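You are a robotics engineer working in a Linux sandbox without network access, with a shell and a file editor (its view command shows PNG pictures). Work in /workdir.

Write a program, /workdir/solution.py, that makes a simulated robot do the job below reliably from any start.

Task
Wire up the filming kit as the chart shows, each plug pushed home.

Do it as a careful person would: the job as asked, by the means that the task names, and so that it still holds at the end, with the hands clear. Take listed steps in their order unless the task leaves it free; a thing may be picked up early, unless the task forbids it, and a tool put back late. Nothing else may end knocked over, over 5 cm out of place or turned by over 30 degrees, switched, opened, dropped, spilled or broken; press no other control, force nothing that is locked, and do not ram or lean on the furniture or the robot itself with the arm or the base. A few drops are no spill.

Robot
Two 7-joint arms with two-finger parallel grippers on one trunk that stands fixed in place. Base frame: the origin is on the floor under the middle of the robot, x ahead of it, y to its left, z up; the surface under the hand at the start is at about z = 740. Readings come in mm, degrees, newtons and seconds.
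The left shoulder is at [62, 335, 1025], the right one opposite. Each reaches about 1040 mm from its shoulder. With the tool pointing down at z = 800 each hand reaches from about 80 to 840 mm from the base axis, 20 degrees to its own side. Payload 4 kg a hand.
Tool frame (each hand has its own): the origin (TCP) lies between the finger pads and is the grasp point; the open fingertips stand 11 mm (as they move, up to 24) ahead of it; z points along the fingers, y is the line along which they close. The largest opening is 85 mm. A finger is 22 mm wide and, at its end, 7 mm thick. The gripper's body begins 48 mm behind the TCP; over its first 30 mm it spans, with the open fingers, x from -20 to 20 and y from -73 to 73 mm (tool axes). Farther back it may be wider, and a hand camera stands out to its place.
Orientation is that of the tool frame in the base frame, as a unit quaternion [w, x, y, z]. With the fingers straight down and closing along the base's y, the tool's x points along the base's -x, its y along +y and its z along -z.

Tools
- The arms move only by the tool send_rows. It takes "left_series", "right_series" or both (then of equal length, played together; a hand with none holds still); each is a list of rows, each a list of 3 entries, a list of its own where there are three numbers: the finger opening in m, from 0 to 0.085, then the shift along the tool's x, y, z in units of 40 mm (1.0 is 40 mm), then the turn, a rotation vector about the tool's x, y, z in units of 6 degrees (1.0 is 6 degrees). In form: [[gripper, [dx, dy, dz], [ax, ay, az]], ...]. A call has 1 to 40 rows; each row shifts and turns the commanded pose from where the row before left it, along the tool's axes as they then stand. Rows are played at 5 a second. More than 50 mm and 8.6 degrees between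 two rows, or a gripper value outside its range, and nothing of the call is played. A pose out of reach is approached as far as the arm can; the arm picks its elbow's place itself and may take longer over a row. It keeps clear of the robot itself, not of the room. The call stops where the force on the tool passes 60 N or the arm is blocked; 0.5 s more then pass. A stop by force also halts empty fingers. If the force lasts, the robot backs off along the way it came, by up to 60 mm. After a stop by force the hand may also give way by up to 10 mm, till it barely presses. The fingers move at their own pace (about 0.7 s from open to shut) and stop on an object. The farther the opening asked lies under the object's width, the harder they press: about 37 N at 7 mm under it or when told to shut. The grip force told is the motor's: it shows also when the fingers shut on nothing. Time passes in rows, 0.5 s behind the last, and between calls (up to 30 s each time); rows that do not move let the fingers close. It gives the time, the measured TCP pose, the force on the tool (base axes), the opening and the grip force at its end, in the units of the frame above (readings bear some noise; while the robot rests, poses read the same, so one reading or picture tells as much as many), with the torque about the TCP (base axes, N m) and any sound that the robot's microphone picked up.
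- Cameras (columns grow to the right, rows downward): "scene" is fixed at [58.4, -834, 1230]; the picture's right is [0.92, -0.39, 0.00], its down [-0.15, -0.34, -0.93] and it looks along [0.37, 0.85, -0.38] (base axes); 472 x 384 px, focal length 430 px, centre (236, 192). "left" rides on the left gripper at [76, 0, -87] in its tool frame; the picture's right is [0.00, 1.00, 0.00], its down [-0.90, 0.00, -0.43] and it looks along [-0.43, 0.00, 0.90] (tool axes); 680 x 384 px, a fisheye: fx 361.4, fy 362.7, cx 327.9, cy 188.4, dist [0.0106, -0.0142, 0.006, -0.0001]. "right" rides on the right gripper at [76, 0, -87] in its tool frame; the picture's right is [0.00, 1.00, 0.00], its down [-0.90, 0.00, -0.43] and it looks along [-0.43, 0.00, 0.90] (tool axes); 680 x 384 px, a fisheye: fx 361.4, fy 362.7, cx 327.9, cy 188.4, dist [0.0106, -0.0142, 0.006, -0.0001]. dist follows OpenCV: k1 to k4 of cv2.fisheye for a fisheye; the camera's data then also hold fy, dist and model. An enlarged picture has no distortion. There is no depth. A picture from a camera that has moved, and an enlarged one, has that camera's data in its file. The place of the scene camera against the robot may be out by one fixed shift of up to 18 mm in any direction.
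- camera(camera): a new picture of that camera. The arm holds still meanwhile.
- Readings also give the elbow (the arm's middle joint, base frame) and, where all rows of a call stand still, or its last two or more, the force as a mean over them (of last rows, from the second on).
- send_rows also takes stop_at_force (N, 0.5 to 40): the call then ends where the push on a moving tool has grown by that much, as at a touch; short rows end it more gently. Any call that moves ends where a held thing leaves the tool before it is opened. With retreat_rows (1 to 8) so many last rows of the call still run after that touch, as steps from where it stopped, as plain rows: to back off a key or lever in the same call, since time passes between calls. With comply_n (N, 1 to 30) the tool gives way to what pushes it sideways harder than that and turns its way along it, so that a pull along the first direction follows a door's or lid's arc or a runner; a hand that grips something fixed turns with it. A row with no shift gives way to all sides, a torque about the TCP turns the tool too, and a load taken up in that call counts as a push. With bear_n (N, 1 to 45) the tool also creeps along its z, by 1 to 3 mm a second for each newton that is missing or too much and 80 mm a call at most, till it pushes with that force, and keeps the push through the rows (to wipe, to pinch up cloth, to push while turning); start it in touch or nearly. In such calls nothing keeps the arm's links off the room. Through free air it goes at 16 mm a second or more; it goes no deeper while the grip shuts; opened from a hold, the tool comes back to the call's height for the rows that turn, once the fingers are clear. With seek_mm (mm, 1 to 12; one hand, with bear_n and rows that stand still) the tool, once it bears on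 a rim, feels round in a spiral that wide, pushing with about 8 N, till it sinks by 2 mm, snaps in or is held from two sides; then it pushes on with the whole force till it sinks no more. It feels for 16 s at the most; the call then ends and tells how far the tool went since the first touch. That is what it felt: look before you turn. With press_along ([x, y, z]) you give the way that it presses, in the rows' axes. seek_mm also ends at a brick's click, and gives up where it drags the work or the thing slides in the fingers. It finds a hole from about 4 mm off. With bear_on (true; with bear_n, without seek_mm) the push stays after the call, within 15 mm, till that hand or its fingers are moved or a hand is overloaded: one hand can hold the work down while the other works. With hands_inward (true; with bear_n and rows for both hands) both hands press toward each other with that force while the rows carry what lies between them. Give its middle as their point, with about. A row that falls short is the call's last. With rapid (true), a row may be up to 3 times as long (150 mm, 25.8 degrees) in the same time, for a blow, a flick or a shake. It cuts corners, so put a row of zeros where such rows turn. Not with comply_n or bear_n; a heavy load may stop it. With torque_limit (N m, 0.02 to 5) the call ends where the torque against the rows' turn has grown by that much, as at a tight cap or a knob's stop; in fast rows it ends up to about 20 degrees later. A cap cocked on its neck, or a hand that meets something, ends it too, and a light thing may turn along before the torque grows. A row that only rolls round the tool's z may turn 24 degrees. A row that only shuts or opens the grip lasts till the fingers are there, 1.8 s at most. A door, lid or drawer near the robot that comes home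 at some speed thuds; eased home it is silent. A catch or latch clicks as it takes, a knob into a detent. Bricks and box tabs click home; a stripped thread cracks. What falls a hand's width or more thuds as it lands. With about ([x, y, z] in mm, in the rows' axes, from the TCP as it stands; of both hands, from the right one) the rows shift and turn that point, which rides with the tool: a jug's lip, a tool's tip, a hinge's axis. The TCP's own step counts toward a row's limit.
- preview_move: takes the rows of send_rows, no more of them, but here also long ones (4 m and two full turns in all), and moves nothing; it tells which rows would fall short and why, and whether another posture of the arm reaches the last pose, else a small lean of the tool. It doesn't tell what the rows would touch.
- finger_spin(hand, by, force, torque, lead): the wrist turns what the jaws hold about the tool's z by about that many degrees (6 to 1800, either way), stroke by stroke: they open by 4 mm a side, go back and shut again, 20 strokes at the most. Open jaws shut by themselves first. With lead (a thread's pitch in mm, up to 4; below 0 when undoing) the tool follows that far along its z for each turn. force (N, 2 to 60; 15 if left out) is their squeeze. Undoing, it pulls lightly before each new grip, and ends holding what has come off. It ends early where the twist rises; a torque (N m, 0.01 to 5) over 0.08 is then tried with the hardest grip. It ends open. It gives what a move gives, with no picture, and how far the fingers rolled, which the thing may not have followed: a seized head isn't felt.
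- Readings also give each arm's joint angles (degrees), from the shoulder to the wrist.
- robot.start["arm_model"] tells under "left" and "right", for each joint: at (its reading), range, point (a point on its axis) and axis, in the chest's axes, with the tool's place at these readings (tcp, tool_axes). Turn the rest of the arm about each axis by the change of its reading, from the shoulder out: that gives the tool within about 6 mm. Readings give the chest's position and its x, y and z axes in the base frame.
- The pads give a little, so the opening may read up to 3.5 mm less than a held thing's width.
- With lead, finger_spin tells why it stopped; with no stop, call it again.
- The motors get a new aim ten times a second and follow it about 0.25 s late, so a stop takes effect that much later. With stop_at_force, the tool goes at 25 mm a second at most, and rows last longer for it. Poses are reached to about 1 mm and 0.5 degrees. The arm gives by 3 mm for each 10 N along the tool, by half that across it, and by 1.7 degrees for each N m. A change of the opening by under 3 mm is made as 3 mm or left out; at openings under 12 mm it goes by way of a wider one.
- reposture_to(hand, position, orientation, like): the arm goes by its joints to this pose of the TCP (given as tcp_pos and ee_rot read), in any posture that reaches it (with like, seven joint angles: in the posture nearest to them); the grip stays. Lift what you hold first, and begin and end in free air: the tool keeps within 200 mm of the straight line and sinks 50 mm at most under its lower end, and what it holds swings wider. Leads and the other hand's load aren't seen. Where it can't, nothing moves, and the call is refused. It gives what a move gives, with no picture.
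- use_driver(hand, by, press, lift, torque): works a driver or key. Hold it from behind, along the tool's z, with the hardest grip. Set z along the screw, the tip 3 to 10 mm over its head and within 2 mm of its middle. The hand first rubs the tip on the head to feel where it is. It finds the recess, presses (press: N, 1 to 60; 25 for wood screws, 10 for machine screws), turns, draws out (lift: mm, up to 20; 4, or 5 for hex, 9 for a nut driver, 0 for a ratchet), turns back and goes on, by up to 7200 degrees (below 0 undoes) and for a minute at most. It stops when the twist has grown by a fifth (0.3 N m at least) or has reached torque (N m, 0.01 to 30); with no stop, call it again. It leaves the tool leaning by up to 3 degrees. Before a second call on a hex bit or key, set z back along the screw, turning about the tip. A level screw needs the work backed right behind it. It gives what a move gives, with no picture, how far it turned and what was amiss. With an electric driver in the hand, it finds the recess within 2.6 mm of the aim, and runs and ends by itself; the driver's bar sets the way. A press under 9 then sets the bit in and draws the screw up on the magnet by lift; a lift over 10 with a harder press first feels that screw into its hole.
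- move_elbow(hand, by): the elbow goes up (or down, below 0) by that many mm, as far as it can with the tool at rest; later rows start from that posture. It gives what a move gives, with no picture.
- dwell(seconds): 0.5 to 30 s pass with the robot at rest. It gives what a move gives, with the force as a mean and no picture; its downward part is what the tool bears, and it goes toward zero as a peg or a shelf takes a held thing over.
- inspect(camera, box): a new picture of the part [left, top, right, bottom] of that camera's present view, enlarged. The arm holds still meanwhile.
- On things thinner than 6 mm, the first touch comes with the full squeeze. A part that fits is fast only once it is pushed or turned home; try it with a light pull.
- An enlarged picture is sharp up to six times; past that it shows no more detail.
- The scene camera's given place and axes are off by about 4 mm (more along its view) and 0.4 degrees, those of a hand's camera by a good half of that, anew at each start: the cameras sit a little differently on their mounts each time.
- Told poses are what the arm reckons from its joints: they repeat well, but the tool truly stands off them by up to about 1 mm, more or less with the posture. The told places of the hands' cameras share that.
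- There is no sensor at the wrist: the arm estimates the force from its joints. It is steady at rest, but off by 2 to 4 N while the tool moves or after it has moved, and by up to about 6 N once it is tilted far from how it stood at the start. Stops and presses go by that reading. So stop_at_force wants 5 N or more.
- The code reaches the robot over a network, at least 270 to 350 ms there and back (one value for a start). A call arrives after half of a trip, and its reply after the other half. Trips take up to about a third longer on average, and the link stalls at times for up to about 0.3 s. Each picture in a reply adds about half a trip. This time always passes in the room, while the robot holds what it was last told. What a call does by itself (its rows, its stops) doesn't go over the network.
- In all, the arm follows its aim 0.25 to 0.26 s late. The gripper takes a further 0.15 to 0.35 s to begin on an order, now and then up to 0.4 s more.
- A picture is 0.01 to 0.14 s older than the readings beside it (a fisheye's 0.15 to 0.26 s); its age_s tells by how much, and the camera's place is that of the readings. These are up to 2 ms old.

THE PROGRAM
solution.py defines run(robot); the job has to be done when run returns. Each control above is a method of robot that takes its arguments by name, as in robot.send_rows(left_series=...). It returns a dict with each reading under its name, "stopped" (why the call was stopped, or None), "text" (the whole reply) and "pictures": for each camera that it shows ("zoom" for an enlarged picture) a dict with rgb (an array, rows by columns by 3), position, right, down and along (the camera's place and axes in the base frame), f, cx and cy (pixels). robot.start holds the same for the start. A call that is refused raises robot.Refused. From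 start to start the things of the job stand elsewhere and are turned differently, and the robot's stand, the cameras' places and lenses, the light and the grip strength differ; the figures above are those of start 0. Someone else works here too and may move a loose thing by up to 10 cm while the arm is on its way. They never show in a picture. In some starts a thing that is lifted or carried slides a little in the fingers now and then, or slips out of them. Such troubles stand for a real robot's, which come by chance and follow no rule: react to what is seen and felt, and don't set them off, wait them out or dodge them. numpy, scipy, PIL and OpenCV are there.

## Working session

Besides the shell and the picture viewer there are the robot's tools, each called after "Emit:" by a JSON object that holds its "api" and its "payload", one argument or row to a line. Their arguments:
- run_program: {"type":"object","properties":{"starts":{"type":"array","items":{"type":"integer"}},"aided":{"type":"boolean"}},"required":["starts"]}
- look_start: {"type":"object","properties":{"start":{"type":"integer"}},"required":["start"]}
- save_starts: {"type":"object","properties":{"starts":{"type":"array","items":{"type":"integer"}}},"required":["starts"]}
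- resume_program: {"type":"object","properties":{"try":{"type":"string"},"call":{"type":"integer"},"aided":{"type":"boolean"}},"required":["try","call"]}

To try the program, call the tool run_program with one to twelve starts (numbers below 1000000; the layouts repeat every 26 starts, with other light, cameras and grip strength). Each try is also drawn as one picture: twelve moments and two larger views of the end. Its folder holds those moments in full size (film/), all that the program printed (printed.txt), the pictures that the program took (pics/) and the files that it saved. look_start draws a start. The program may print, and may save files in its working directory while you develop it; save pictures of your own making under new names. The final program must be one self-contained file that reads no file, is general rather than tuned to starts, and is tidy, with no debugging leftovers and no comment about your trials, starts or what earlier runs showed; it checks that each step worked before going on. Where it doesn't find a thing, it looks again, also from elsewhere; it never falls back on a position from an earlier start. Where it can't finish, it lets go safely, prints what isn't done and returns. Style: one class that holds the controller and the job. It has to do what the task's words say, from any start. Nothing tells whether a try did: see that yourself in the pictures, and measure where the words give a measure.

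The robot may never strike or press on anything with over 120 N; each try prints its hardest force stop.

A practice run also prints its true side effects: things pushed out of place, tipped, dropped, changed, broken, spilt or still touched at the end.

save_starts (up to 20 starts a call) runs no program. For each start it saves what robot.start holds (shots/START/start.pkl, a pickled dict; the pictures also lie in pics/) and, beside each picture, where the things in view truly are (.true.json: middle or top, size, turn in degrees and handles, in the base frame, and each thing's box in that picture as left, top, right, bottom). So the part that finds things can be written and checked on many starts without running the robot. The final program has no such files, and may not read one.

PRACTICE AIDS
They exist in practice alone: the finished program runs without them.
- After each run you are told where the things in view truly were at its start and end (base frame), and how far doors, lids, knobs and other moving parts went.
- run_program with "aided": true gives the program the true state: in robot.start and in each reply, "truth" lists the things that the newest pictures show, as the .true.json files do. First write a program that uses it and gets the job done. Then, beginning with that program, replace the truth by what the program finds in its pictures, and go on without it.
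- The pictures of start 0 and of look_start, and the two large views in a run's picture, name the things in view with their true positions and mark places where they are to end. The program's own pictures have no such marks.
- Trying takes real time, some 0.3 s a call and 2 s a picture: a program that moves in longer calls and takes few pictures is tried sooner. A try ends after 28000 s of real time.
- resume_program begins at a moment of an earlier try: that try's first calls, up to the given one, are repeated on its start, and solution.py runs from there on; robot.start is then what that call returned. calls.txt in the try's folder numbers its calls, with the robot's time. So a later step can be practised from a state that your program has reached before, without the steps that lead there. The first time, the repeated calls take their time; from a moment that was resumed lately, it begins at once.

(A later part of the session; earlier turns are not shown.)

```bash
cd /workdir && cat src/d_job.py
```

```text
    # ------------------------------------------------------------ choosing what to do

    def free_ports(self, colour):
        return [port for port in CHART[colour] if port not in self.seated]

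    def can_plug(self, hand, port):
        return all(posture(hand, (self.ports[port] + offset, tool_axes(0, TILT))) is not None
                   for offset in ((-15, 0, 22), (-65, 0, 22), (-55, 0, 90)))

    def anchors(self, colour):
        """The places of the ports in which a lead is seated."""
        return [self.ports[port] for port in CHART[colour] if port in self.seated]

    def within_cable(self, colour, place, spare):
        return all(np.linalg.norm(anchor - place) < CABLE - spare for anchor in self.anchors(colour))

    def grasps(self, hand, plan, colour, pose, wide, skews):
        """The ways in which a hand can take a plug or a stretch of cable, the best first.

        A grasp is square if it holds a plug so that it can go into a port; any other serves to move it.
        """
        others = other_leads(plan, colour)
        anything = others | plan.leads[colour]
        sight = pose[0] - plan.eye
        blur = 7 * abs(sight @ pose[1][:, 1] / sight[2])        # a plug seen at a slant looks wider
        found = []
        for skew, flip, tilt, room in product(skews, (0, 180), HEELS, (7.0, 4.5)):
            square = abs(skew) <= 30 and flip == 0 and tilt == TILT and wide > CORD
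            opening = wide / np.cos(np.radians(skew)) + 20 * np.tan(np.radians(abs(skew))) + 2 * room
            level = turn(UP, heading(pose[1]) + skew + flip)
            heel = pose[0] - level[:, 0] * (13.0 if square else HEELS[tilt])
            heel[2] = TABLE_Z + (0.8 if wide > CORD else 0.3)
            axes = level @ tool_axes(0, tilt)
            tool = heel - axes @ FINGER_HEEL, axes
            if not self.unhindered(tool, opening):
                continue
            if any(posture(hand, shifted(tool, UP * rise)) is None for rise in (0, HOVER, CLEAR_Z - tool[0][2])):
                continue
            sole = np.arange(-3, 23 - 0.3 * tilt, 2.0)
            landing, swept = (heel + np.array(list(product(sole, np.r_[across, -across], (0,)))) @ level.T
                              for across in (opening / 2 + np.arange(-1, 9, 1.5), np.arange(0, opening / 2, 1.5)))
            beside = np.abs((swept - pose[0]) @ pose[1][:, 1]) > wide / 2 + 2.5 + blur
            crowd = look_up(plan, anything, landing).mean()
            crowd += np.where(beside, look_up(plan, anything, swept), look_up(plan, others, swept)).mean()
            cost = 150 * crowd + 0.25 * abs(skew) + flip / 30 + 0.2 * tilt + (7 - room)
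            found.append(SimpleNamespace(hand=hand, tool=tool, opening=opening, cost=cost,
                                         square=square and crowd < 0.1))
        return sorted(found, key=lambda grasp: grasp.cost - 20 * grasp.square)

    def ports_for(self, plug, partner):
        """The ports for a plug, the better first: the farther one if both are far, else one that leaves no twist."""
        ports = self.free_ports(plug.colour)
        if partner is None:
            return sorted(ports, key=lambda port: abs(self.ports[port][1] - plug.pose[0][1]))
        if any(min(abs(self.ports[port][1] - end.pose[0][1]) for port in ports) > 200 for end in (plug, partner)):
            return sorted(ports, key=lambda port: -abs(self.ports[port][1] - partner.pose[0][1]))
        on_left = (plug.pose[0] - partner.pose[0]) @ (plug.pose[1][:, 1] + partner.pose[1][:, 1]) > 0
        return sorted(ports, key=lambda port: self.ports[port][1] * (-1 if on_left else 1))

    def failures_near(self, colour, place, hand=None):
        """How often a lead was tried in vain at a place; tries with the same hand count half as much again."""
        return sum(1 + 0.5 * (tried == hand) for name, spot, tried in self.failures
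                   if name == colour and np.linalg.norm((spot - place)[:2]) < 30)

    def blocks(self, plug, colour):
        """Whether a lead, once plugged in, would hang over a plug by the devices or over the start of its cable."""
        place, axes = plug.pose
        return place[0] > self.face - 85 and any(abs(place[1] - back * axes[1, 0] - self.ports[port][1]) < 80
                                                 for port in self.free_ports(colour) for back in (0, 50, 100))

    def loose_ends(self, colour, plans):
        """The loose plugs of a lead, each from the plan that shows it best, and with its ports."""
        plugs = []
        for plug in sorted((plug for plan in plans for plug in self.loose_plugs(plan, colour)),
                           key=lambda plug: np.linalg.norm(plug.pose[0] - plug.plan.eye) / 2000 - plug.score):
            if all(np.linalg.norm(plug.pose[0] - other.pose[0]) > 18 for other in plugs):
                plugs.append(plug)
        plugs = plugs[:len(self.free_ports(colour))]
        for plug in plugs:
            plug.ports = self.ports_for(plug, next((other for other in plugs if other is not plug), None))
        return plugs

    def strands(self, colour, plans):
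        """Stretches of a lead's cable, each as its plan and its points from where it ceases to show."""
        for plan in plans:
            cells = np.argwhere(cv2.blur(np.float32(plan.leads[colour]), (3, 3)) > 0.9) + plan.low
            for cell, yaw in product(cells[::len(cells) // 5 + 1], range(0, 360, 90)):
                strand = trace(plan, colour, cell, yaw)[::-1]
                if len(strand) > 10 and abs(strand[0][1] - plan.eye[1]) < 370:
                    yield plan, strand

    def goes_direct(self, hand, tool, port):
        """Whether a plug that a hand takes at this pose can go straight on to a port."""
        before_port = self.ports[port] + [-55, 0, 70], tool_axes(0, TILT)
        return self.can_plug(hand, port) and self.route(hand, shifted(tool, UP * 90), before_port, 60.0, MOST_SWING)

    def choose(self, plans):
        """The most promising next step; None if there is none.

        The leads go in the order of the chart, but plugs that a lead would cover are first taken out of its way,
        and a lead that gives trouble waits for the next, which may be lying on it.
        """
        def offer(cost, place, hand, action, *arguments):
            cost += 25 * self.failures_near(colour, place, hand) + 30 * self.efforts.count(colour)
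            steps.append(SimpleNamespace(cost=cost, mark=(colour, place, hand), action=action, arguments=arguments))

        steps = []
        for rank, colour in enumerate(CHART):
            plugs = self.loose_ends(colour, plans)
            for plug in plugs:
                place = plug.pose[0]
                urgency = next(early for early, name in enumerate(CHART) if name == colour or self.blocks(plug, name))
                cost = 130 * urgency - 70 * (place[0] > self.face - 85) + 20 * (urgency < rank)
                cost += 100 * max(0, 0.85 - plug.score) + 0.01 * abs(self.ports[plug.ports[0]][1] - place[1])
                for hand in SIDE:
                    for grasp in self.grasps(hand, plug.plan, colour, plug.pose, PLUGS[colour].wide, SKEWS)[:1]:
                        ports = plug.ports if urgency == rank and grasp.square else ()
                        port = next((port for port in ports if self.goes_direct(hand, grasp.tool, port)), None)
                        toil = 25 if port is None else 6 * ports.index(port) + reach_over(hand, self.ports[port])
                        offer(cost + grasp.cost + toil + reach_over(hand, place), place, hand,
                              self.take_plug, plug, grasp, port, plans)
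                offer(cost + 60, place, None, self.drag_plug, plug, plans)
            if len(plugs) < len(self.free_ports(colour)):
                known = [plug.pose[0] for plug in plugs] + self.anchors(colour)
                for plan, strand in self.strands(colour, plans):
                    if all(np.linalg.norm((strand[0] - end)[:2]) > 55 for end in known):
                        cost = 130 * rank + 60 - 0.2 * len(strand) - 20 * self.hangs(strand)
                        offer(cost, strand[0], None, self.drag_out, colour, plan, strand)
        return min(steps, key=lambda step: step.cost, default=None)

    def hangs(self, strand):
        """Whether a strand's end hangs over the table's edge."""
        return strand[0][0] < self.edge + 15

    def spots(self, plug, plans):
        """Poses at which a plug may be set down, the best first: in the clear, and with its cable trailing behind.

        The more trouble its lead has given, the farther it is taken from where it lay.
        """
        colour, target = plug.colour, self.ports[plug.ports[0]]
        way = 130 * min(self.efforts.count(colour) - 1, 2)
        paired = len(plug.ports) > 1
        clearances = [cv2.distanceTransform(np.uint8(~(other_leads(plan, colour) | plan.leads[colour] & paired)),
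                                            cv2.DIST_L2, 3) for plan in plans]
        anchor, spots = plug.pose[0] - 130 * plug.pose[1][:, 0], []
        for x, y, bend in product(np.arange(self.edge + 60, self.face - 95, 20.0), np.arange(-400, 401, 25.0), BENDS):
            place = np.array([x, self.middle + y, TABLE_Z + PLUGS[colour].thick / 2])
            trail = place - anchor
            axes = turn(UP, np.degrees(np.arctan2(trail[1], trail[0])) + bend)
            plan, clearance = min(zip(plans, clearances), key=lambda pair: abs(pair[0].eye[1] - place[1]))
            room = look_up(plan, clearance, place + np.outer((-25, -8, 8, 25), axes[:, 0])).min()
            distance = np.linalg.norm(place - plug.pose[0])
            cost = (0.1 * distance + 0.4 * max(0, way - distance) + 0.3 * max(0, 130 - np.linalg.norm(trail))
                    + 2 * max(0, 28 - room) + 0.03 * abs(place[1] - target[1]) + 0.3 * abs(bend)
                    + 0.05 * abs(self.face - 150 - x) + 30 * self.failures_near(colour, place))
            if self.within_cable(colour, place, 60):
                spots.append((cost, (place, axes)))
        return [pose for _, pose in sorted(spots, key=lambda spot: spot[0])]

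    def spot_for(self, hand, plug, held, plans):
        """The tool's pose at which to set a plug down so that a hand can take it from there to a port."""
        def handy(place, axes):
            retakes = [(place + axes @ [-10, 0, 22] + shift, axes @ tool_axes(yaw, TILT))
                       for yaw, shift in product((0, -15, 15), (-15 * AHEAD, 15 * AHEAD, 120 * UP))]
            return (all(self.unhindered(retake, 45) for retake in retakes)
                    and any(all(posture(taker, retake) is not None for retake in retakes)
                            and self.goes_direct(taker, retakes[0], port) for taker, port in takers))

        takers = [(taker, port) for taker, port in product(SIDE, plug.ports) if self.can_plug(taker, port)]
        kind = PLUGS[plug.colour]
        on_edge = not kind.round and abs(self.width(hand) - kind.thick) < 2
        rolls = np.array([1, -1]) * (-1) ** len(self.failures) * TIP_OVER if on_edge else [0.0]
        for (place, axes), roll in product(self.spots(plug, plans), rolls):
            tool = compose((place, axes @ turn(AHEAD, roll)), invert(held))
            lowest = (tool[0] + hand_corners(self.width(hand) + 14) @ tool[1].T)[:, 2].min()
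            tool = shifted(tool, UP * max(0.0, TABLE_Z + 0.5 - lowest))
            if (all(posture(hand, shifted(tool, UP * rise)) is not None for rise in (0, 120))
                    and self.unhindered(tool, 45) and handy(place, axes)
                    and self.carry_route(hand, plug.colour, shifted(tool, UP * 25))):
                return tool
        raise Setback("no room to set the plug down")

    # ------------------------------------------------------------ the steps

    def close_look(self, plug, grasp):
        """Find a plug again from just above it; a second picture, from beside that, tells how it is pitched.

        Tells what share of its outline fits.
        """
        hand, colour, place = grasp.hand, plug.colour, plug.pose[0]
        above = shifted(grasp.tool, UP * (CLEAR_Z - grasp.tool[0][2]))
        besides = [shifted(above, aside * above[1][:, 1]) for aside in (120, -120, 70, -70)]
        besides = [pose for pose in besides if self.clearance(pose, 50) > 25 and posture(hand, pose) is not None]
        views = []
        for pose in besides[:1]:
            self.travel(hand, pose, 50)
            views.append(self.zoom(hand, place, 50))
        self.travel(hand, shifted(grasp.tool, UP * HOVER), 50)
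        self.spread_elbow(hand)
        views.append(self.zoom(hand, place, 75))
        plug.plan = self.plan_of(views[-1], place[:2] - 80, place[:2] + 80, place[2])
        self.trim(plug.plan)
        near = [seen for seen in self.loose_plugs(plug.plan, colour) if np.linalg.norm(seen.pose[0] - place) < 35]
        found = min(near, key=lambda seen: np.linalg.norm(seen.pose[0] - place) - 50 * seen.score, default=plug)
        place, axes = found.pose
        guesses = [(at_level(views[-1], place, place[2] + rise), axes @ turn(LEFT, pitch) @ turn(AHEAD, roll))
                   for rise, pitch, roll in ((0, 0, 0), (4, 0, 0), (4, -15, 0), (4, 15, 0), (4, 0, 90))]
        (place, axes), share = max((fit_plug(views, colour, guess, (5, 5, 3, 3, 5, 10)) for guess in guesses),
                                   key=lambda fit: fit[1])
        if not near and share < 0.5:
            raise Setback("the plug is not where it was seen")
        plug.pose = resting(colour, place, np.degrees(np.arctan2(axes[1, 0], axes[0, 0])), pitch_of(axes))
        return share

    def pick_up(self, grasp):
        """Lower the open fingers to a grasp, stopping at a touch, and take hold. Gives the tool's pose at the table.

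        The fingers close in small steps and squeeze only when raised a little, so that nothing is wedged under them.
        """
        hand = grasp.hand
        self.travel(hand, shifted(grasp.tool, UP * HOVER), grasp.opening)
        if not self.move(hand, shifted(grasp.tool, UP * 30), step=15, stop_at_force=12):
            raise Setback("something is in the way")
        self.move(hand, grasp.tool, step=3, stop_at_force=7)
        if self.pose(hand)[0][2] > grasp.tool[0][2] + 6:
            raise Setback("the fingers met something")
        while self.opening[hand] > max(0, self.width(hand) - 3):
            self.grip(hand, self.opening[hand] - 3.5 if self.opening[hand] > 8 else 0)
        tool = self.pose(hand)
        if not self.move(hand, shifted(self.aim[hand], UP * 8), step=3) or self.width(hand) < self.opening[hand] + 1:
            self.grip(hand, grasp.opening)
            raise Setback("nothing stayed in the fingers")
        self.grip(hand, 0)
        return tool

    def take_plug(self, plug, grasp, port, plans):
        """Take a loose plug to a port, if one is given and the grasp allows; else move it into the open."""
        hand, colour, kind = grasp.hand, plug.colour, PLUGS[plug.colour]
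        self.make_room(hand, plug.pose[0])
        if port:
            self.make_room(hand, self.ports[port])
            self.sight_port(hand, port)
        plain = self.close_look(plug, grasp) > 0.5
        options = self.grasps(hand, plug.plan, colour, plug.pose, kind.wide, SKEWS)
        if not options:
            raise Setback("the plug can't be taken as it lies")
        tool, (place, axes) = self.pick_up(options[0]), plug.pose
        if self.width(hand) < 0.5 * kind.thick:
            raise Setback("the fingers missed the plug")
        flat = self.holds(hand, colour)
        yaw = heading(axes) + flat * ((heading(tool[1]) - heading(axes) + 90) % 180 - 90)
        held = compose(invert(tool), resting(colour, place, yaw, pitch_of(axes)))
        if port and plain and flat and options[0].square:
            seen, share = self.look_in_hand(hand, colour, held, (0,))
            hold = seen[0], held[1]
            before_port = self.tool_for(hand, port, hold, kind.tip + 25)
            if share > 0.5 and self.can_push(hold) and self.carry_route(hand, colour, before_port):
                self.carry(hand, colour, before_port)
                self.plug_in(hand, colour, port, self.check_hold(hand, colour, hold, seen))
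                return
        self.failures.append((colour, plug.pose[0], hand))
        self.set_down(hand, colour, self.spot_for(hand, plug, held, plans))

    def holds(self, hand, colour):
        """Whether the fingers lie flat on the sides of a plug's body."""
        return abs(self.width(hand) - PLUGS[colour].wide + 0.5) < 2.5

    def can_push(self, held):
        """Whether a plug stands so far out of the fingers, and at such an angle, that the hand clears the devices."""
        place, axes = invert(held)
        return (place + axes @ FINGER_TOE)[0] < HALF_BODY + 2 and 12 < np.degrees(np.arcsin(axes[0, 2])) < 45

    def set_down(self, hand, colour, tool):
        self.make_room(hand, tool[0])
        self.carry(hand, colour, shifted(tool, UP * 25))
        self.release(hand, tool)

    def release(self, hand, tool):
        """Lower what the hand holds till it touches the table, and draw the open fingers back from it."""
        self.move(hand, shifted(tool, UP * 1.0), step=4, stop_at_force=7)
        self.grip(hand, self.width(hand) + 14)
        self.move(hand, shifted(self.aim[hand], -30 * tool[1][:, 2]), step=10)

    def along_ray(self, hand, held, axis, shift):
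        """A held plug's pose, moved along the camera's ray till it has shifted by so much along a base axis."""
        ray = held[0] - self.mount[hand][0]
        return shifted(held, ray * shift / (axis @ self.pose(hand)[1] @ ray))

    def look_in_hand(self, hand, colour, held, pitches):
        """A held plug's pose in the tool frame, sought round `held` and at its height; and the share that fits."""
        tool = self.pose(hand)
        place, axes = expected = compose(tool, held)
        view = self.zoom(hand, place - 2 * axes[:, 0], 36)
        centred = -held[0][1]
        shifts = [(0, 0, 0), (0, centred - 2, 0), (0, centred + 2, 0)]
        shifts += product((0, -5, 5, -10, 10), [centred], pitches)
        fits = [fit_plug([view], colour, compose(expected, (np.array([along, aside, 0]), turn(LEFT, pitch))),
                         (3, 3, 3, 1, 3, 2), gripped=True) for along, aside, pitch in shifts]
        seen, share = max(fits, key=lambda fit: fit[1] - 0.012 * abs(pitch_of(fit[0][1]) - pitch_of(axes)))
        return compose(invert(tool), (at_level(view, seen[0], place[2]), seen[1])), share

    def check_hold(self, hand, colour, held, seen):
        """The pose of a carried plug in the tool frame: `held`, moved by as much as it has slid since it was `seen`."""
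        now, share = self.look_in_hand(hand, colour, seen, (0, -12, 12))
        held = now[0], held[1] @ turn(LEFT, turn_between(seen[1], now[1])[1])
        if not (share > 0.45 and self.holds(hand, colour) and self.can_push(held)):
            raise Setback("the plug has slid too far in the fingers")
        return held

    def drag_plug(self, plug, plans):
        """Find the cable of a plug that can't be taken as it lies, and draw the plug out by that."""
        colour, (place, axes) = plug.colour, plug.pose
        strands = [(plan, trace(plan, colour, place - 25 * axes[:, 0], heading(axes) + 180)) for plan in plans]
        if all(len(strand) < 30 for _, strand in strands):
            strands += [found for found in self.strands(colour, plans) if np.linalg.norm(found[1][0] - place) < 100]
        plan, strand = max(strands, key=lambda found: len(found[1]))
        self.drag_out(colour, plan, np.vstack([place, strand]))

    def cable_hold(self, colour, plan, strand):
        """Where to take a strand so as to draw its end out: the grasp, the stretch and its length from that end."""
        options = []
        for index, hand in product(range(3, min(len(strand) - 2, 48), 2), SIDE):
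            along = strand[index + 2] - strand[index - 2]
            stretch = strand[index], turn(UP, np.degrees(np.arctan2(along[1], along[0])))
            length = np.linalg.norm(np.diff(strand[:index + 1], axis=0), axis=1).sum()
            for grasp in self.grasps(hand, plan, colour, stretch, CORD, (0, -30, 30))[:1]:
                cost = grasp.cost + reach_over(hand, stretch[0])
                cost += 0.5 * length if self.hangs(strand) else 0.15 * abs(length - 55)
                cost += sum(0.5 * max(0, 160 - np.linalg.norm(stretch[0] - anchor)) for anchor in self.anchors(colour))
                options.append((cost + 10 * self.failures_near(colour, stretch[0], hand), grasp, stretch, length))
        for _, grasp, stretch, length in sorted(options, key=lambda option: option[0]):
            if self.drag_way(grasp.hand, colour, grasp.tool, stretch[0], strand, length):
                return grasp, stretch, length
        raise Setback(f"the {colour} cable can't be taken either")

    def drag_out(self, colour, plan, strand):
        """Draw the end of a strand, whose plug can't be taken or doesn't show, into the open by its cable."""
        self.failures.append((colour, strand[0], None))
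        grasp, stretch, length = self.cable_hold(colour, plan, strand)
        hand = grasp.hand
        self.failures.append((colour, stretch[0], hand))
        self.make_room(hand, stretch[0])
        self.travel(hand, shifted(grasp.tool, UP * HOVER), 50)
        self.spread_elbow(hand)
        close = self.plan_of(self.zoom(hand, stretch[0], 60), stretch[0][:2] - 50, stretch[0][:2] + 50, stretch[0][2])
        self.trim(close)
        stretch, share = settle(close, colour, stretch)
        options = self.grasps(hand, close, colour, stretch, CORD, (0, -15, 15, -30, 30))
        if share < 0.45 or not options:
            raise Setback("the cable is not where it was seen")
        way = self.drag_way(hand, colour, options[0].tool, stretch[0], strand, length)
        if not way:
            raise Setback("no room to draw the cable")
        self.make_room(hand, *(pose[0] for pose in way))
        self.pick_up(options[0])
        for pose in way:
            poses = self.route(hand, self.aim[hand], pose, 20.0)
            arrived = poses and self.follow(hand, poses, stop_at_force=SNAG_FORCE)
        if not arrived:
            raise Setback("the cable caught on something")
        self.release(hand, shifted(way[-1], -UP * 25))

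    def drag_way(self, hand, colour, tool, place, strand, length):
        """The poses through which a tool that holds a strand at a place, `length` from its end, brings that out."""
        ways = self.hoists(colour, place) if self.hangs(strand) else self.drags(colour, place, strand[0], length)
        for shifts in ways:
            way = [shifted(tool, shift) for shift in shifts]
            if (self.unhindered(shifted(way[-1], -UP * 25), 30, 15)
                    and all(posture(hand, pose) is not None for pose in way)
                    and all(self.route(hand, start, goal, 20.0) for start, goal in zip([tool] + way, way))):
                return way
        return None

    def drags(self, colour, place, end, length):
        """Shifts of a cable's place, up, across and down, that draw its end toward the open; the best first."""
        drags = []
        for x, y in product(np.arange(self.edge + 40, self.face - 80, 25.0), np.arange(-300, 301, 30.0)):
            shift = np.array([x - place[0], y, 0])
            trailed = dragged(end, place, shift, length)
            if (self.within_cable(colour, place + shift, length - 20) and abs(place[1] + y - self.middle) < 480
                    and np.linalg.norm(trailed - end) > 50):
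                cost = max(0, trailed[0] - self.face + 120) + max(0, self.edge + 90 - trailed[0])
                drags.append((cost + 0.1 * np.linalg.norm(shift), [UP * 70, shift + UP * 70, shift + UP * 25]))
        return [shifts for _, shifts in sorted(drags, key=lambda drag: drag[0])]

    def hoists(self, colour, place):
        """Shifts of a cable's place, high before its port and down to one side, that pull its end over the edge."""
        root = [*self.anchors(colour), np.array([self.face, place[1], PORT_Z])][0] - 45 * AHEAD
        slack = max(110.0, np.linalg.norm(place - root) - 35)
        outward = 1 if root[1] > self.ports[self.free_ports(colour)[0]][1] else -1
        for side, back, share in product((outward, -outward), (50, 95), (0.85, 0.6)):
            aside = side * share * np.sqrt(slack ** 2 - 100 ** 2)
            yield (root - place + [-back, 0, np.sqrt(slack ** 2 - back ** 2)],
                   (root - place + [-90, aside, 0]) * [1, 1, 0] + UP * 25)

PLUG_IN

    # ------------------------------------------------------------ the job

    def recheck(self, port):
        """Look at a plug in its port once more, and push it on if it is not home."""
        hand = self.seated[port].hand
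        self.make_room(hand, self.ports[port])
        self.travel(hand, self.port_view(self.sighted[hand, port] - AHEAD * HALF_BODY), 40)
        self.make_sure(port)

    def attempt(self, action, *arguments):
        """Do a step, and leave both hands empty and raised however it went. Tells whether it worked."""
        try:
            action(*arguments)
            return True
        except (Setback, ValueError, self.robot.Refused) as reason:
            print(f"Setback: {reason}.")
            return False
        finally:
            for hand in SIDE:
                if self.opening[hand] == 0 or self.aim[hand][0][2] < CLEAR_Z - 5:
                    self.let_go(hand)

    def next_step(self, stray):
        """Look over the table and do the most promising step."""
        step = self.choose(self.overview(stray))
        if step is None:
            raise Setback("no loose plug shows")
        self.efforts.append(step.mark[0])
        if not self.attempt(step.action, *step.arguments):
            self.failures.append(step.mark)
            raise Setback("it has to be tried anew")

    def wire_up(self):
        """Work till every port has its plug and all are seen to be home."""
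        stray = np.zeros(3)
        for number in range(MOST_STEPS):
            if any(self.free_ports(colour) for colour in CHART):
                worked = self.attempt(self.next_step, stray)
                stray = np.array([25 * np.cos(2.4 * number) - 10, 50 * np.sin(2.4 * number), 0]) * (not worked)
            elif all([self.attempt(self.recheck, port) for port in PORTS if port in self.seated]):
                return

    def run(self):
        if any(self.attempt(self.survey) for _ in range(2)):
            self.wire_up()
        for hand in SIDE:
            self.attempt(self.travel, hand, self.rest_pose(hand), 85)
        missing = [port for ports in CHART.values() for port in ports
                   if port not in self.seated or not self.seated[port].home]
        print(f"Not done: no plug is home in {', '.join(missing)}." if missing else "All eight plugs are home.")


def run(robot):
    Wiring(robot).run()
```

```bash
cd /workdir && cat src/e_plug.py; cat dev/dbg.py; cat dev/ed.py; cat dev/res.sh
```

```text
    # ------------------------------------------------------------ plugging

    def tool_for(self, hand, port, held, gap):
        """The tool's pose that holds the plug in line with a port, its body `gap` short of the plate."""
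        return compose((self.sighted[hand, port] - AHEAD * (HALF_BODY + gap), np.eye(3)), invert(held))

    def give(self, hand):
        """How far the tool yields, in mm and degrees about the base axes, for each newton that it pushes ahead."""
        model, chest = self.start["arm_model"][hand], np.array(self.start["chest axes"]).T
        spin, shift, axes, points = chest, np.array(self.start["chest position"]), [], []
        for at, now, point, axis in zip(model["at"], self.reply[hand + "_joint angles"], model["point"], model["axis"]):
            axes.append(spin @ axis)
            points.append(spin @ point + shift)
            spin = spin @ turn(axis, now - at)
            shift = points[-1] - spin @ point
        place, tool = self.pose(hand)
        torques = np.einsum("ij,ij->i", np.cross(place + tool[:, 2] * 23 - points, -AHEAD), axes) / 1000
        yields = np.array(axes) * (torques / JOINT_STIFFNESS)[:, None]
        linear = np.cross(yields, place - points).sum(0) - 0.05 * AHEAD - 0.27 * tool[:, 2] * tool[0, 2]
        return linear, np.degrees(yields.sum(0) + 0.008 * np.cross(tool[:, 2] * 0.023, -AHEAD))

    def line_up(self, hand, tool):
        """Come up to a pose from behind. Gives the aim that keeps the tool on that line, in spite of the arm's sag."""
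        self.move(hand, shifted(tool, -9 * AHEAD), step=6)
        line = tool
        for left in (4, 2, 0):
            self.play(hand, between(self.aim[hand], shifted(line, -left * AHEAD), 0, 2))
            line = shifted(line, (tool[0] - self.pose(hand)[0]) * [0, 0.7, 0.7])
        return line

    def push(self, hand, line, forces, limit):
        """Push ahead along a line, with the next of the forces whenever the tool sticks. Gives the x it came to.

        It ends after a plug's snap or at x = limit. The aim leads the tool by as much as the arm gives under the
        force, which keeps the push straight.
        """
        linear, angular = self.give(hand)
        reached, forces = self.pose(hand)[0][0], list(forces)
        while forces and reached < limit and not self.snapped and not self.reply["stopped"]:
            before = reached
            for _ in range(2):
                pressing = np.r_[reached, line[0][1:]] - linear * forces[0], turn(angular, -forces[0]) @ line[1]
                self.play(hand, between(self.aim[hand], pressing, 0, 2) + [pressing] * 2)
                reached = self.pose(hand)[0][0]
                self.pushed(hand, forces[0])  # DEV
                if not self.snapped:
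                    break
            if reached - before < 0.7:
                forces.pop(0)
        return reached

    def ease_off(self, hand):
        self.play(hand, between(self.aim[hand], self.pose(hand), 0, 5))

    def plug_in(self, hand, colour, port, held):
        """Put a plug that is held before its port into it, and push it home."""
        tip = PLUGS[colour].tip
        self.snapped = False
        for aside in AIMS:
            aimed = compose(held, (np.array([0, *aside]), np.eye(3)))
            home = self.tool_for(hand, port, aimed, 0)[0][0]
            line = self.line_up(hand, self.tool_for(hand, port, aimed, tip + 3))
            touched = self.push(hand, line, (3, 6, 9), home + 5)
            reached = self.push(hand, line, (12, 15, 18), home + 5)
            if self.snapped or reached > touched + 0.6 or reached > home - tip + 7:
                break
            # The tip rests on the plate. That tells how far from the camera the plug really is.
            held = self.along_ray(hand, held, AHEAD, home - tip - reached)
            self.ease_off(hand)
        else:
            del self.sighted[hand, port]
            raise Setback(f"the plug did not find the opening of {port}")
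        reached = self.push(hand, line, GRIP_FORCES, home + 3)
        self.ease_off(hand)
        self.seated[port] = SimpleNamespace(hand=hand, colour=colour, y=self.pose(hand)[0][1], home=self.snapped)
        if not self.snapped:
            self.push_from_behind(port, max(home - reached, 4))
        self.make_sure(port)
        self.efforts.clear()

    def push_from_behind(self, port, gap):
        """Take a plug that stands out of its port by the strain relief, and push on the back of its body."""
        seat, axes = self.seated[port], tool_axes(0, TILT)
        hand, plate = seat.hand, self.sighted[seat.hand, port][0]
        self.snapped = False
        for back in (4, 8, 12):
            toe = np.array([plate - gap - 2 * HALF_BODY - back, seat.y, PORT_Z - 2])
            line = toe - axes @ FINGER_TOE, axes
            self.grip(hand, PLUGS[seat.colour].wide + 8)
            self.move(hand, line, step=8)
            self.grip(hand, RELIEF + 1.5)
            if self.width(hand) < RELIEF + 2.8:
                limit = line[0][0] + back + gap + 8
                self.push(hand, line, (3, 6), limit)
                self.grip(hand, 0)
                for force, rock in product(SHOULDER_FORCES, ROCKS):
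                    self.push(hand, shifted(line, rock), (force,), limit)
                self.ease_off(hand)
                break
        seat.home = self.snapped

    def take_out(self, port):
        """Draw a plug that does not go home out of its port again."""
        seat, axes = self.seated[port], tool_axes(0, TILT)
        toe = np.array([self.sighted[seat.hand, port][0] - 9, seat.y, PORT_Z - 6])
        self.move(seat.hand, (toe - axes @ FINGER_TOE, axes), step=8, stop_at_force=10)
        self.grip(seat.hand, 0)
        self.move(seat.hand, shifted(self.aim[seat.hand], -50 * AHEAD), step=5)
        if self.width(seat.hand) > RELIEF:
            del self.seated[port], self.sighted[seat.hand, port]

    def make_sure(self, port):
        """Let go of a plug and see that it is home in its port; if it stands out, push it on."""
        seat = self.seated[port]
        for last_look in (False, True):
            self.grip(seat.hand, PLUGS[seat.colour].wide + 14)
            self.move(seat.hand, self.port_view(self.sighted[seat.hand, port] - AHEAD * HALF_BODY), step=12)
            gap = self.gap_at(seat.hand, port, seat.colour)
            if gap is None:
                del self.seated[port]
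                raise Setback(f"no {seat.colour} plug shows in {port}")
            seat.home = gap < (2.5 if seat.home else 1.5 if last_look else -np.inf)
            if seat.home:
                return
            if not last_look:
                self.push_from_behind(port, max(gap, 0))
        self.take_out(port)
        raise Setback(f"the {seat.colour} plug does not go home in {port}")


# ======== DEV HOOKS
import builtins, pickle, time, traceback
np.set_printoptions(precision=1, suppress=True, linewidth=200)
W = [None]
def print(*a, **k):
    with open('log.txt', 'a') as f: builtins.print(f"{W[0].reply['clock']:.0f}" if W[0] else '', *a, file=f, **k)
def true_plug(colour, near):
    T = [t for t in W[0].truth if t['name'] == colour + ' plug']
    if not T: return ''
    cs = [np.array(t['centre']) + turn(UP, t['yaw'] + 90)[:, 0] * (10 - PLUGS[colour].tip) / 2 for t in T]
    i = int(np.argmin([np.linalg.norm(c - near) for c in cs]))
    return f"T{cs[i]} {wrap(T[i]['yaw'] + 90):.0f} {T[i]['tilt']}"
def ps(p): return f"{p[0]} {Rotation.from_matrix(p[1]).as_euler('ZYX', degrees=True)}"
def hook(name, after=None, before=None):
    old = getattr(Wiring, name)
    def new(self, *a, **k):
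        if before: before(self, *a, **k)
        r = old(self, *a, **k)
        if after: after(self, r, *a, **k)
        return r
    new.__name__ = name
    setattr(Wiring, name, new)
def enlarge(self, hand, box):
    r = self.robot.inspect(camera=hand, box=[int(side) for side in box]); self.truth = r.get('truth', []); self.npic += 1
    v = make_view(r['pictures']['zoom']); cv2.imwrite(f'z{self.npic:03d}.png', v.rgb[:, :, ::-1])
    pickle.dump(dict(eye=v.eye, focal=v.focal, axes=v.axes, centre=v.centre, truth=self.truth, tool=self.pose(hand), hand=hand), open(f'z{self.npic:03d}.pkl', 'wb'))
    return v
Wiring.enlarge = enlarge; Wiring.npic = 0; Wiring.truth = []; Wiring.ncall = 0
_fit_plug = fit_plug
def fit_plug(views, colour, pose, spread, gripped=False):
    r = _fit_plug(views, colour, pose, spread, gripped)
    return r
hook('__init__', lambda s, r, *a: W.__setitem__(0, s))
hook('survey', lambda s, r: print('survey', r, s.face, s.middle))
hook('choose', lambda s, r, plans: print(f'STEP z{s.npic} c{s.stepcall}', r and (round(r.cost), r.action.__name__, *r.mark), 'edge', s.edge))
hook('take_plug', before=lambda s, plug, g, port, plans: print('  take', g.hand, f'head {heading(plug.pose[1]):.0f} score {plug.score:.2f}', port))
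hook('pick_up', lambda s, r, g: print('  down', f'w {s.width(g.hand)} yaw {heading(g.tool[1]):.0f} tilt {np.degrees(np.arccos(min(1,-g.tool[1][2,2]))):.0f} open {g.opening:.0f} cost {g.cost:.0f} sq {g.square}', r[0] - g.tool[0], s.reply['stopped'] or '', np.round(s.reply[g.hand + '_joint angles']), swivel(s, g.hand)))
hook('sight_port', lambda s, r, h, p: print(f'  port z{s.npic}', s.sighted[h, p], s.sighted[h, p] - s.ports[p]))
hook('close_look', lambda s, r, p, g: print('  close', f'z{s.npic}', ps(p.pose), f'sh {r:.2f}', true_plug(p.colour, p.pose[0])))
hook('look_in_hand', lambda s, r, h, c, held, *a, **k: print(f'  inhand z{s.npic} w {s.width(h)}', r[0][0], 'd', ps(compose(invert(held), r[0])), f'sh {r[1]:.2f}', compose(s.pose(h), r[0])[0], true_plug(c, s.pose(h)[0])))
hook('gap_at', lambda s, r, h, p, c: print(f'  gap {p}', r if r is None else round(r, 2), f'z{s.npic}', true_plug(c, s.ports[p])))
hook('set_down', before=lambda s, h, c, t: print('  set_down w', s.width(h), s.pose(h)[0], round(heading(s.pose(h)[1])), '->', t[0], round(heading(t[1]))))
hook('reposture', lambda s, r, h: print('  reposture', h, s.pose(h)[0], swivel(s, h)))
def swivel(s, h):
    p, R = s.pose(h); S = SHOULDER * [1, SIDE[h], 1]; u = p - R[:, 2] * WRIST_TO_TCP - S; u /= np.linalg.norm(u); e = s.reply[h + '_elbow'] - S
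    a = UP - u[2] * u; a /= np.linalg.norm(a); return round(np.degrees(np.arctan2(SIDE[h] * e @ np.cross(a, u), e @ a)))
hook('follow', lambda s, r, h, poses, **k: r or k.get('stop_at_force') == 7 or print('  SHORT', h, poses[-1][0], round(heading(poses[-1][1])), s.pose(h)[0], round(heading(s.pose(h)[1])), np.round(s.reply[h + '_joint angles']), s.reply['stopped'], s.reply[h + '_ft_force'], swivel(s, h), s.reply['text'][:200].replace('\n', ' ')))
def pushed(s, h, f):
    print('   push', (s.pose(h)[0] - s.ref).round(1), (np.array(s.reply[h + '_ft_force']) - s.f0).round(0), 'SNAP' * ('heard' in s.reply['text']), f, s.reply['stopped'] or '')
Wiring.pushed = pushed
def lined(s, r, h, tool):
    s.f0 = np.array(s.reply[h + '_ft_force']); s.ref = tool[0] + AHEAD * (s.tip + 3); print('   lined', s.pose(h)[0] - s.ref, r[0] - tool[0])
hook('line_up', lined)
hook('plug_in', before=lambda s, h, c, p, held: setattr(s, 'tip', PLUGS[c].tip))
hook('push_from_behind', lambda s, r, p, gap: print('   behind end w', s.width(s.seated[p].hand)), lambda s, p, gap: print('   behind', round(gap, 1)))
hook('let_go', before=lambda s, h: s.opening[h] == 0 and print('  let_go', s.pose(h)[0], s.width(h)))
hook('drag_out', before=lambda s, c, plan, strand: print('  strand', len(strand), strand[0][:2], strand[len(strand) // 2][:2], strand[-1][:2]))
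hook('drag_way', lambda s, r, h, c, t, p, st, l: r and print('  way', h, p, round(l), 'hangs' * bool(s.hangs(st)), [q[0] for q in r]))
hook('take_out', before=lambda s, p: print('  take_out'))
hook('route', lambda s, r, h, a, b, m, sw=360: r or sw < 360 or m == 20 or print('  no route', h, a[0], round(heading(a[1])), b[0], round(heading(b[1]))))
class Counted:
    def __init__(s, robot, n): s.r, s.n, s.start, s.Refused = robot, n, robot.start, robot.Refused
    def __getattr__(s, name):
        def call(**k):
            r = getattr(s.r, name)(**k); s.n += 1; return r
        return call
def dump(s, stray):
    s.stepcall = s.robot.n
    d = {k: v for k, v in s.__dict__.items() if k not in ('robot', 'reply', 'start', 'lens', 'truth')}
    d['start'] = {k: s.start[k] for k in ('arm_model', 'chest axes', 'chest position')}
    d['lens'] = {h: SimpleNamespace(**{**vars(l), 'rgb': np.zeros(l.rgb.shape[:2] + (0,))}) for h, l in s.lens.items()}
    d['reply'] = {k: v for k, v in s.reply.items() if k not in ('pictures', 'truth')}
    pickle.dump(d, open(f'state_{s.robot.n}.pkl', 'wb'))
hook('next_step', before=dump)
STATE = None; FIRST = None
def run(robot):
    try:
        if STATE:
            import base64
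            states = [(pickle.loads(base64.b64decode(s)), n) for s, n in STATE]
            state, globals()['MOST_STEPS'] = min(states, key=lambda s: abs(s[0]['reply']['clock'] - robot.start['clock']))
            w = W[0] = Wiring.__new__(Wiring); w.efforts = []; w.__dict__.update(state); print('resumed', robot.start['clock'])
            w.robot = Counted(robot, w.stepcall); Wiring.survey = lambda s: FIRST and FIRST(s)
            w.run()
        else: Wiring(Counted(robot, 0)).run()
    except Exception: print(traceback.format_exc())
    builtins.print(open('log.txt').read().split('\n')[-2][:110])

def sub(path, old, new, count=1):
    s=open(path).read()
    assert s.count(old)>=1, (path, old[:60])
    open(path,'w').write(s.replace(old,new,count))
def marks(path, start, end, new):
    s=open(path).read(); i=s.index(start); j=s.index(end,i)
    open(path,'w').write(s[:i]+new+s[j:])
A,B,C,D,Ee,G='src/a_head.py','src/b_vis.py','src/c_ctl.py','src/d_job.py','src/e_plug.py','dev/dbg.py'
#!/bin/bash
# res.sh rundir:call:steps ...
cd /workdir
{ echo "STATE=["; for a in "$@"; do IFS=: read d c n <<< "$a"; echo "('$(base64 -w0 runs/$d/state_$c.pkl)', $n),"; done; echo "]"; } > dev/opt.py
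./build.sh dev/dbg.py dev/opt.py
```

View /workdir/start0/pics/000_scene.png

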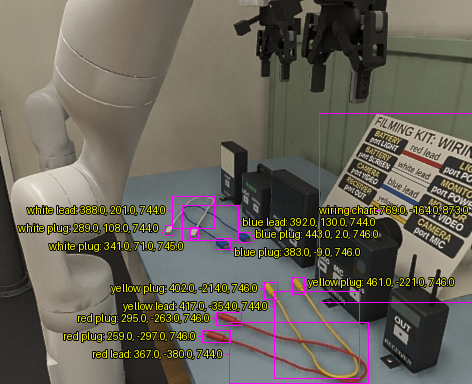

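```bash
cd /workdir && ls runs | tail -20; cat dev/plans.py; cat dev/st.py; cat dev/firsts.py; cat dev/sum.py; nproc; free -g
```

```text
021_start20
022_start22
023_start20
024_start22
025_start22
026_start22
027_start22
028_start22
029_start28
029_start29
029_start30
029_start31
029_start32
029_start33
029_start34
029_start35
029_start36
029_start37
029_start38
029_start39
# top-down mosaics of the overviews of a run: plans.py run [first last]
import cv2,numpy as np,re,sys
sys.path.insert(0,'dev')
from off import g,view
ims=[]
for a in sys.argv[1:]:
    d,*r=a.split(':'); L=open(f'runs/{d}/log.txt').read(); import glob,pickle; S=pickle.load(open(glob.glob(f"runs/{d}/state_*")[0],"rb")); face,mid=S["face"],S["middle"]
    steps=list(re.finditer(r'(\d+) STEP z(\d+) c(\d+) (?:\(\S+ \'(\w+)\', \'(\w+)\', array\(\[\s*([-\d.]+)\s*,\s*([-\d.]+))?',L))
    if r: steps=[m for m in steps if int(r[0])<=int(m[1])<=int(r[1])]
    for m in steps:
        xs,ys=np.meshgrid(np.arange(face+40,face-320,-1.4),np.arange(mid+480,mid-480,-1.4),indexing='ij')
        out=np.zeros(xs.shape+(3,),np.uint8); n=int(m[2])
        for k in (n-1,n):
            v,P=view(d,k); px=np.float32(g['project'](v,np.dstack([xs,ys,np.full_like(xs,745)])))
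            im=cv2.remap(v.rgb,px,None,cv2.INTER_LINEAR); mk=(ys>mid)==(P['hand']=='left'); out[mk]=im[mk][:,::-1]
        if m[4]: cv2.circle(out,(int((mid+480-float(m[7]))/1.4),int((face+40-float(m[6]))/1.4)),18,(0,255,0),1)
        cv2.putText(out,f'{d[4:]} t{m[1]} c{m[3]} {m[4]} {m[5]}',(5,235),0,0.5,(0,0,0),1); ims.append(out[:257,:685])
while len(ims)%2: ims.append(ims[0]*0)
cv2.imwrite('v/a.png',np.vstack([np.hstack(ims[i:i+2]) for i in range(0,len(ims),2)])); print(len(ims))
# offline with saved state: load(run, call) -> w, plans
import sys,re,time,pickle; sys.path.insert(0,'dev')
from off import g,view,np,cv2,SimpleNamespace
def load(d,c):
    L=open(f'runs/{d}/log.txt').read(); m=re.search(rf'STEP z(\d+) c{c} .*edge ([\d.]+)',L); n=int(m[1])
    w=g['Wiring'].__new__(g['Wiring']); w.efforts=[]; w.__dict__.update(pickle.load(open(f'runs/{d}/state_{c}.pkl','rb')))
    plans=[]
    for k in (n-1,n):
        v,P=view(d,k); y=P['tool'][0][1]
        plans.append(w.plan_of(v,(-np.inf,y-390),(np.inf,y+390),745)); plans[-1].view=v
    w.edge=float(m[2]); w.opening=dict(left=85,right=85)
    for p in plans: w.trim(p)
    return w,plans
def show(d,c):
    w,plans=load(d,c); t=time.time(); s=w.choose(plans)
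    print(d,c,round(time.time()-t,1),s and (round(s.cost),s.action.__name__,s.mark, s.arguments[2] if s.action.__name__=='take_plug' else ''),end=' ')
    if s and s.action.__name__=='take_plug' and not s.arguments[2]:
        plug,grasp=s.arguments[:2]; h=grasp.hand; w.aim={h:grasp.tool}; w.reply={h+'_width':g['PLUGS'][plug.colour].wide}; w.opening[h]=0
        held=g['compose'](g['invert'](grasp.tool),plug.pose); t=time.time(); w.efforts.append(plug.colour); w.failures.append((plug.colour,plug.pose[0],h))
        try:
            tool=w.spot_for(h,plug,held,plans); p=g['compose'](tool,held); print('head',round(g['heading'](plug.pose[1])),'->',p[0],round(g['heading'](p[1])),'mid',round(w.middle),'port',round(w.ports[plug.ports[0]][1]),round(time.time()-t,1),end='')
        except RuntimeError as e: print(e,round(time.time()-t,1),end='')
    if s and s.action.__name__.startswith('drag'):
        def stop(*a): raise KeyError(a)
        old=w.drag_way
        def dw(h,c,t,p,st,l):
            r=old(h,c,t,p,st,l)
            if r: print('way',h,p,round(l),len(st),round(g['heading'](t[1])),[q[0] for q in r],end=' ')
            return r
        w.drag_way=dw; w.make_room=stop; t=time.time()
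        try: s.action(*s.arguments)
        except (KeyError,RuntimeError) as e: print(e if isinstance(e,RuntimeError) else '',round(time.time()-t,1),end='')
    print()
if __name__=='__main__':
    for a in sys.argv[1:]:
        d,*cs=a.split(':')
        for c in cs or re.findall(r'STEP z\d+ c(\d+)',open(f'runs/{d}/log.txt').read()): show(d,int(c))
import sys,glob,re,pickle; sys.path.insert(0,'dev')
from off import g,view,np,cv2
best={}
for f in sorted(glob.glob('runs/0*/log.txt')):
    d=f.split('/')[1]; L=open(f).read()
    m=re.search(r'STEP z(\d+)',L); s=re.search(r'survey \S+ (\S+) (\S+)',L)
    if m and s and 'resumed' not in L and glob.glob(f'runs/{d}/z{int(m[1]):03d}.pkl'): best[int(d.split('start')[1])%26]=(d,int(m[1]),float(s[1]),float(s[2]))
if __name__=='__main__':
    print(best); ims=[]; side=sys.argv[1]
    for k,(d,n,face,mid) in sorted(best.items()):
        for j in (n-1,n):
            v,P=view(d,j)
            if P['hand']==side:
                s=-1 if side=='right' else 1
                ys=np.arange(mid+60,mid-460,-1.5) if s<0 else np.arange(mid+460,mid-60,-1.5)
                xs,ys=np.meshgrid(np.arange(face+30,face-330,-1.5),ys,indexing='ij')
                im=cv2.remap(v.rgb,np.float32(g['project'](v,np.dstack([xs,ys,np.full_like(xs,745)]))),None,cv2.INTER_CUBIC)[:240,:346,::-1].copy()
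                cv2.putText(im,f'L{k} {d}',(5,230),0,0.5,(0,0,0),1); ims.append(im)
    while len(ims)%4: ims.append(ims[0]*0)
    cv2.imwrite('v/a.png',np.vstack([np.hstack(ims[i:i+4]) for i in range(0,len(ims),4)]))
import sys,re
for f in sys.argv[1:]:
    out=f.split('/')[1]+': '
    for l in open(f):
        if 'STEP' in l:
            m=re.search(r"'(\w+)', '(\w+)'",l); out+=f" | {l.split()[0]} "+(m[2][0].upper()+m[1][0] if m else '?')
        elif ' take ' in l: out+=l.split()[2][0]
        elif ' lined ' in l: out+=' L'
        elif ' behind ' in l and 'end' not in l: out+=' B'
        elif 'SNAP' in l: out+='!'+f"{-float(re.findall(r'\[([^\]]*)\]',l)[1].split()[0]):.0f}"
        elif 'set_down' in l: out+=' mv'
        elif 'SHORT' in l: out+=' SHORT'
        elif ' reposture' in l and int(l.split()[0])>35: out+=' REPOST'
        elif ' gap ' in l:
            g=re.search(r' (\S+) z\d+',l)[1]
            if g=='None' or float(g)>2: out+=f' gap={g}'
        elif 'Setback' in l and 'anew' not in l: out+=' <'+l.split('Setback')[1][2:62].strip()+'>'
        elif 'Error' in l or 'done' in l or 'All eight' in l: out+=' ## '+l.strip()[:120]
    print(out)
2
               total        used        free      shared  buff/cache   available
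Mem:               3           0           3           0           0           3
Swap:              0           0           0
```

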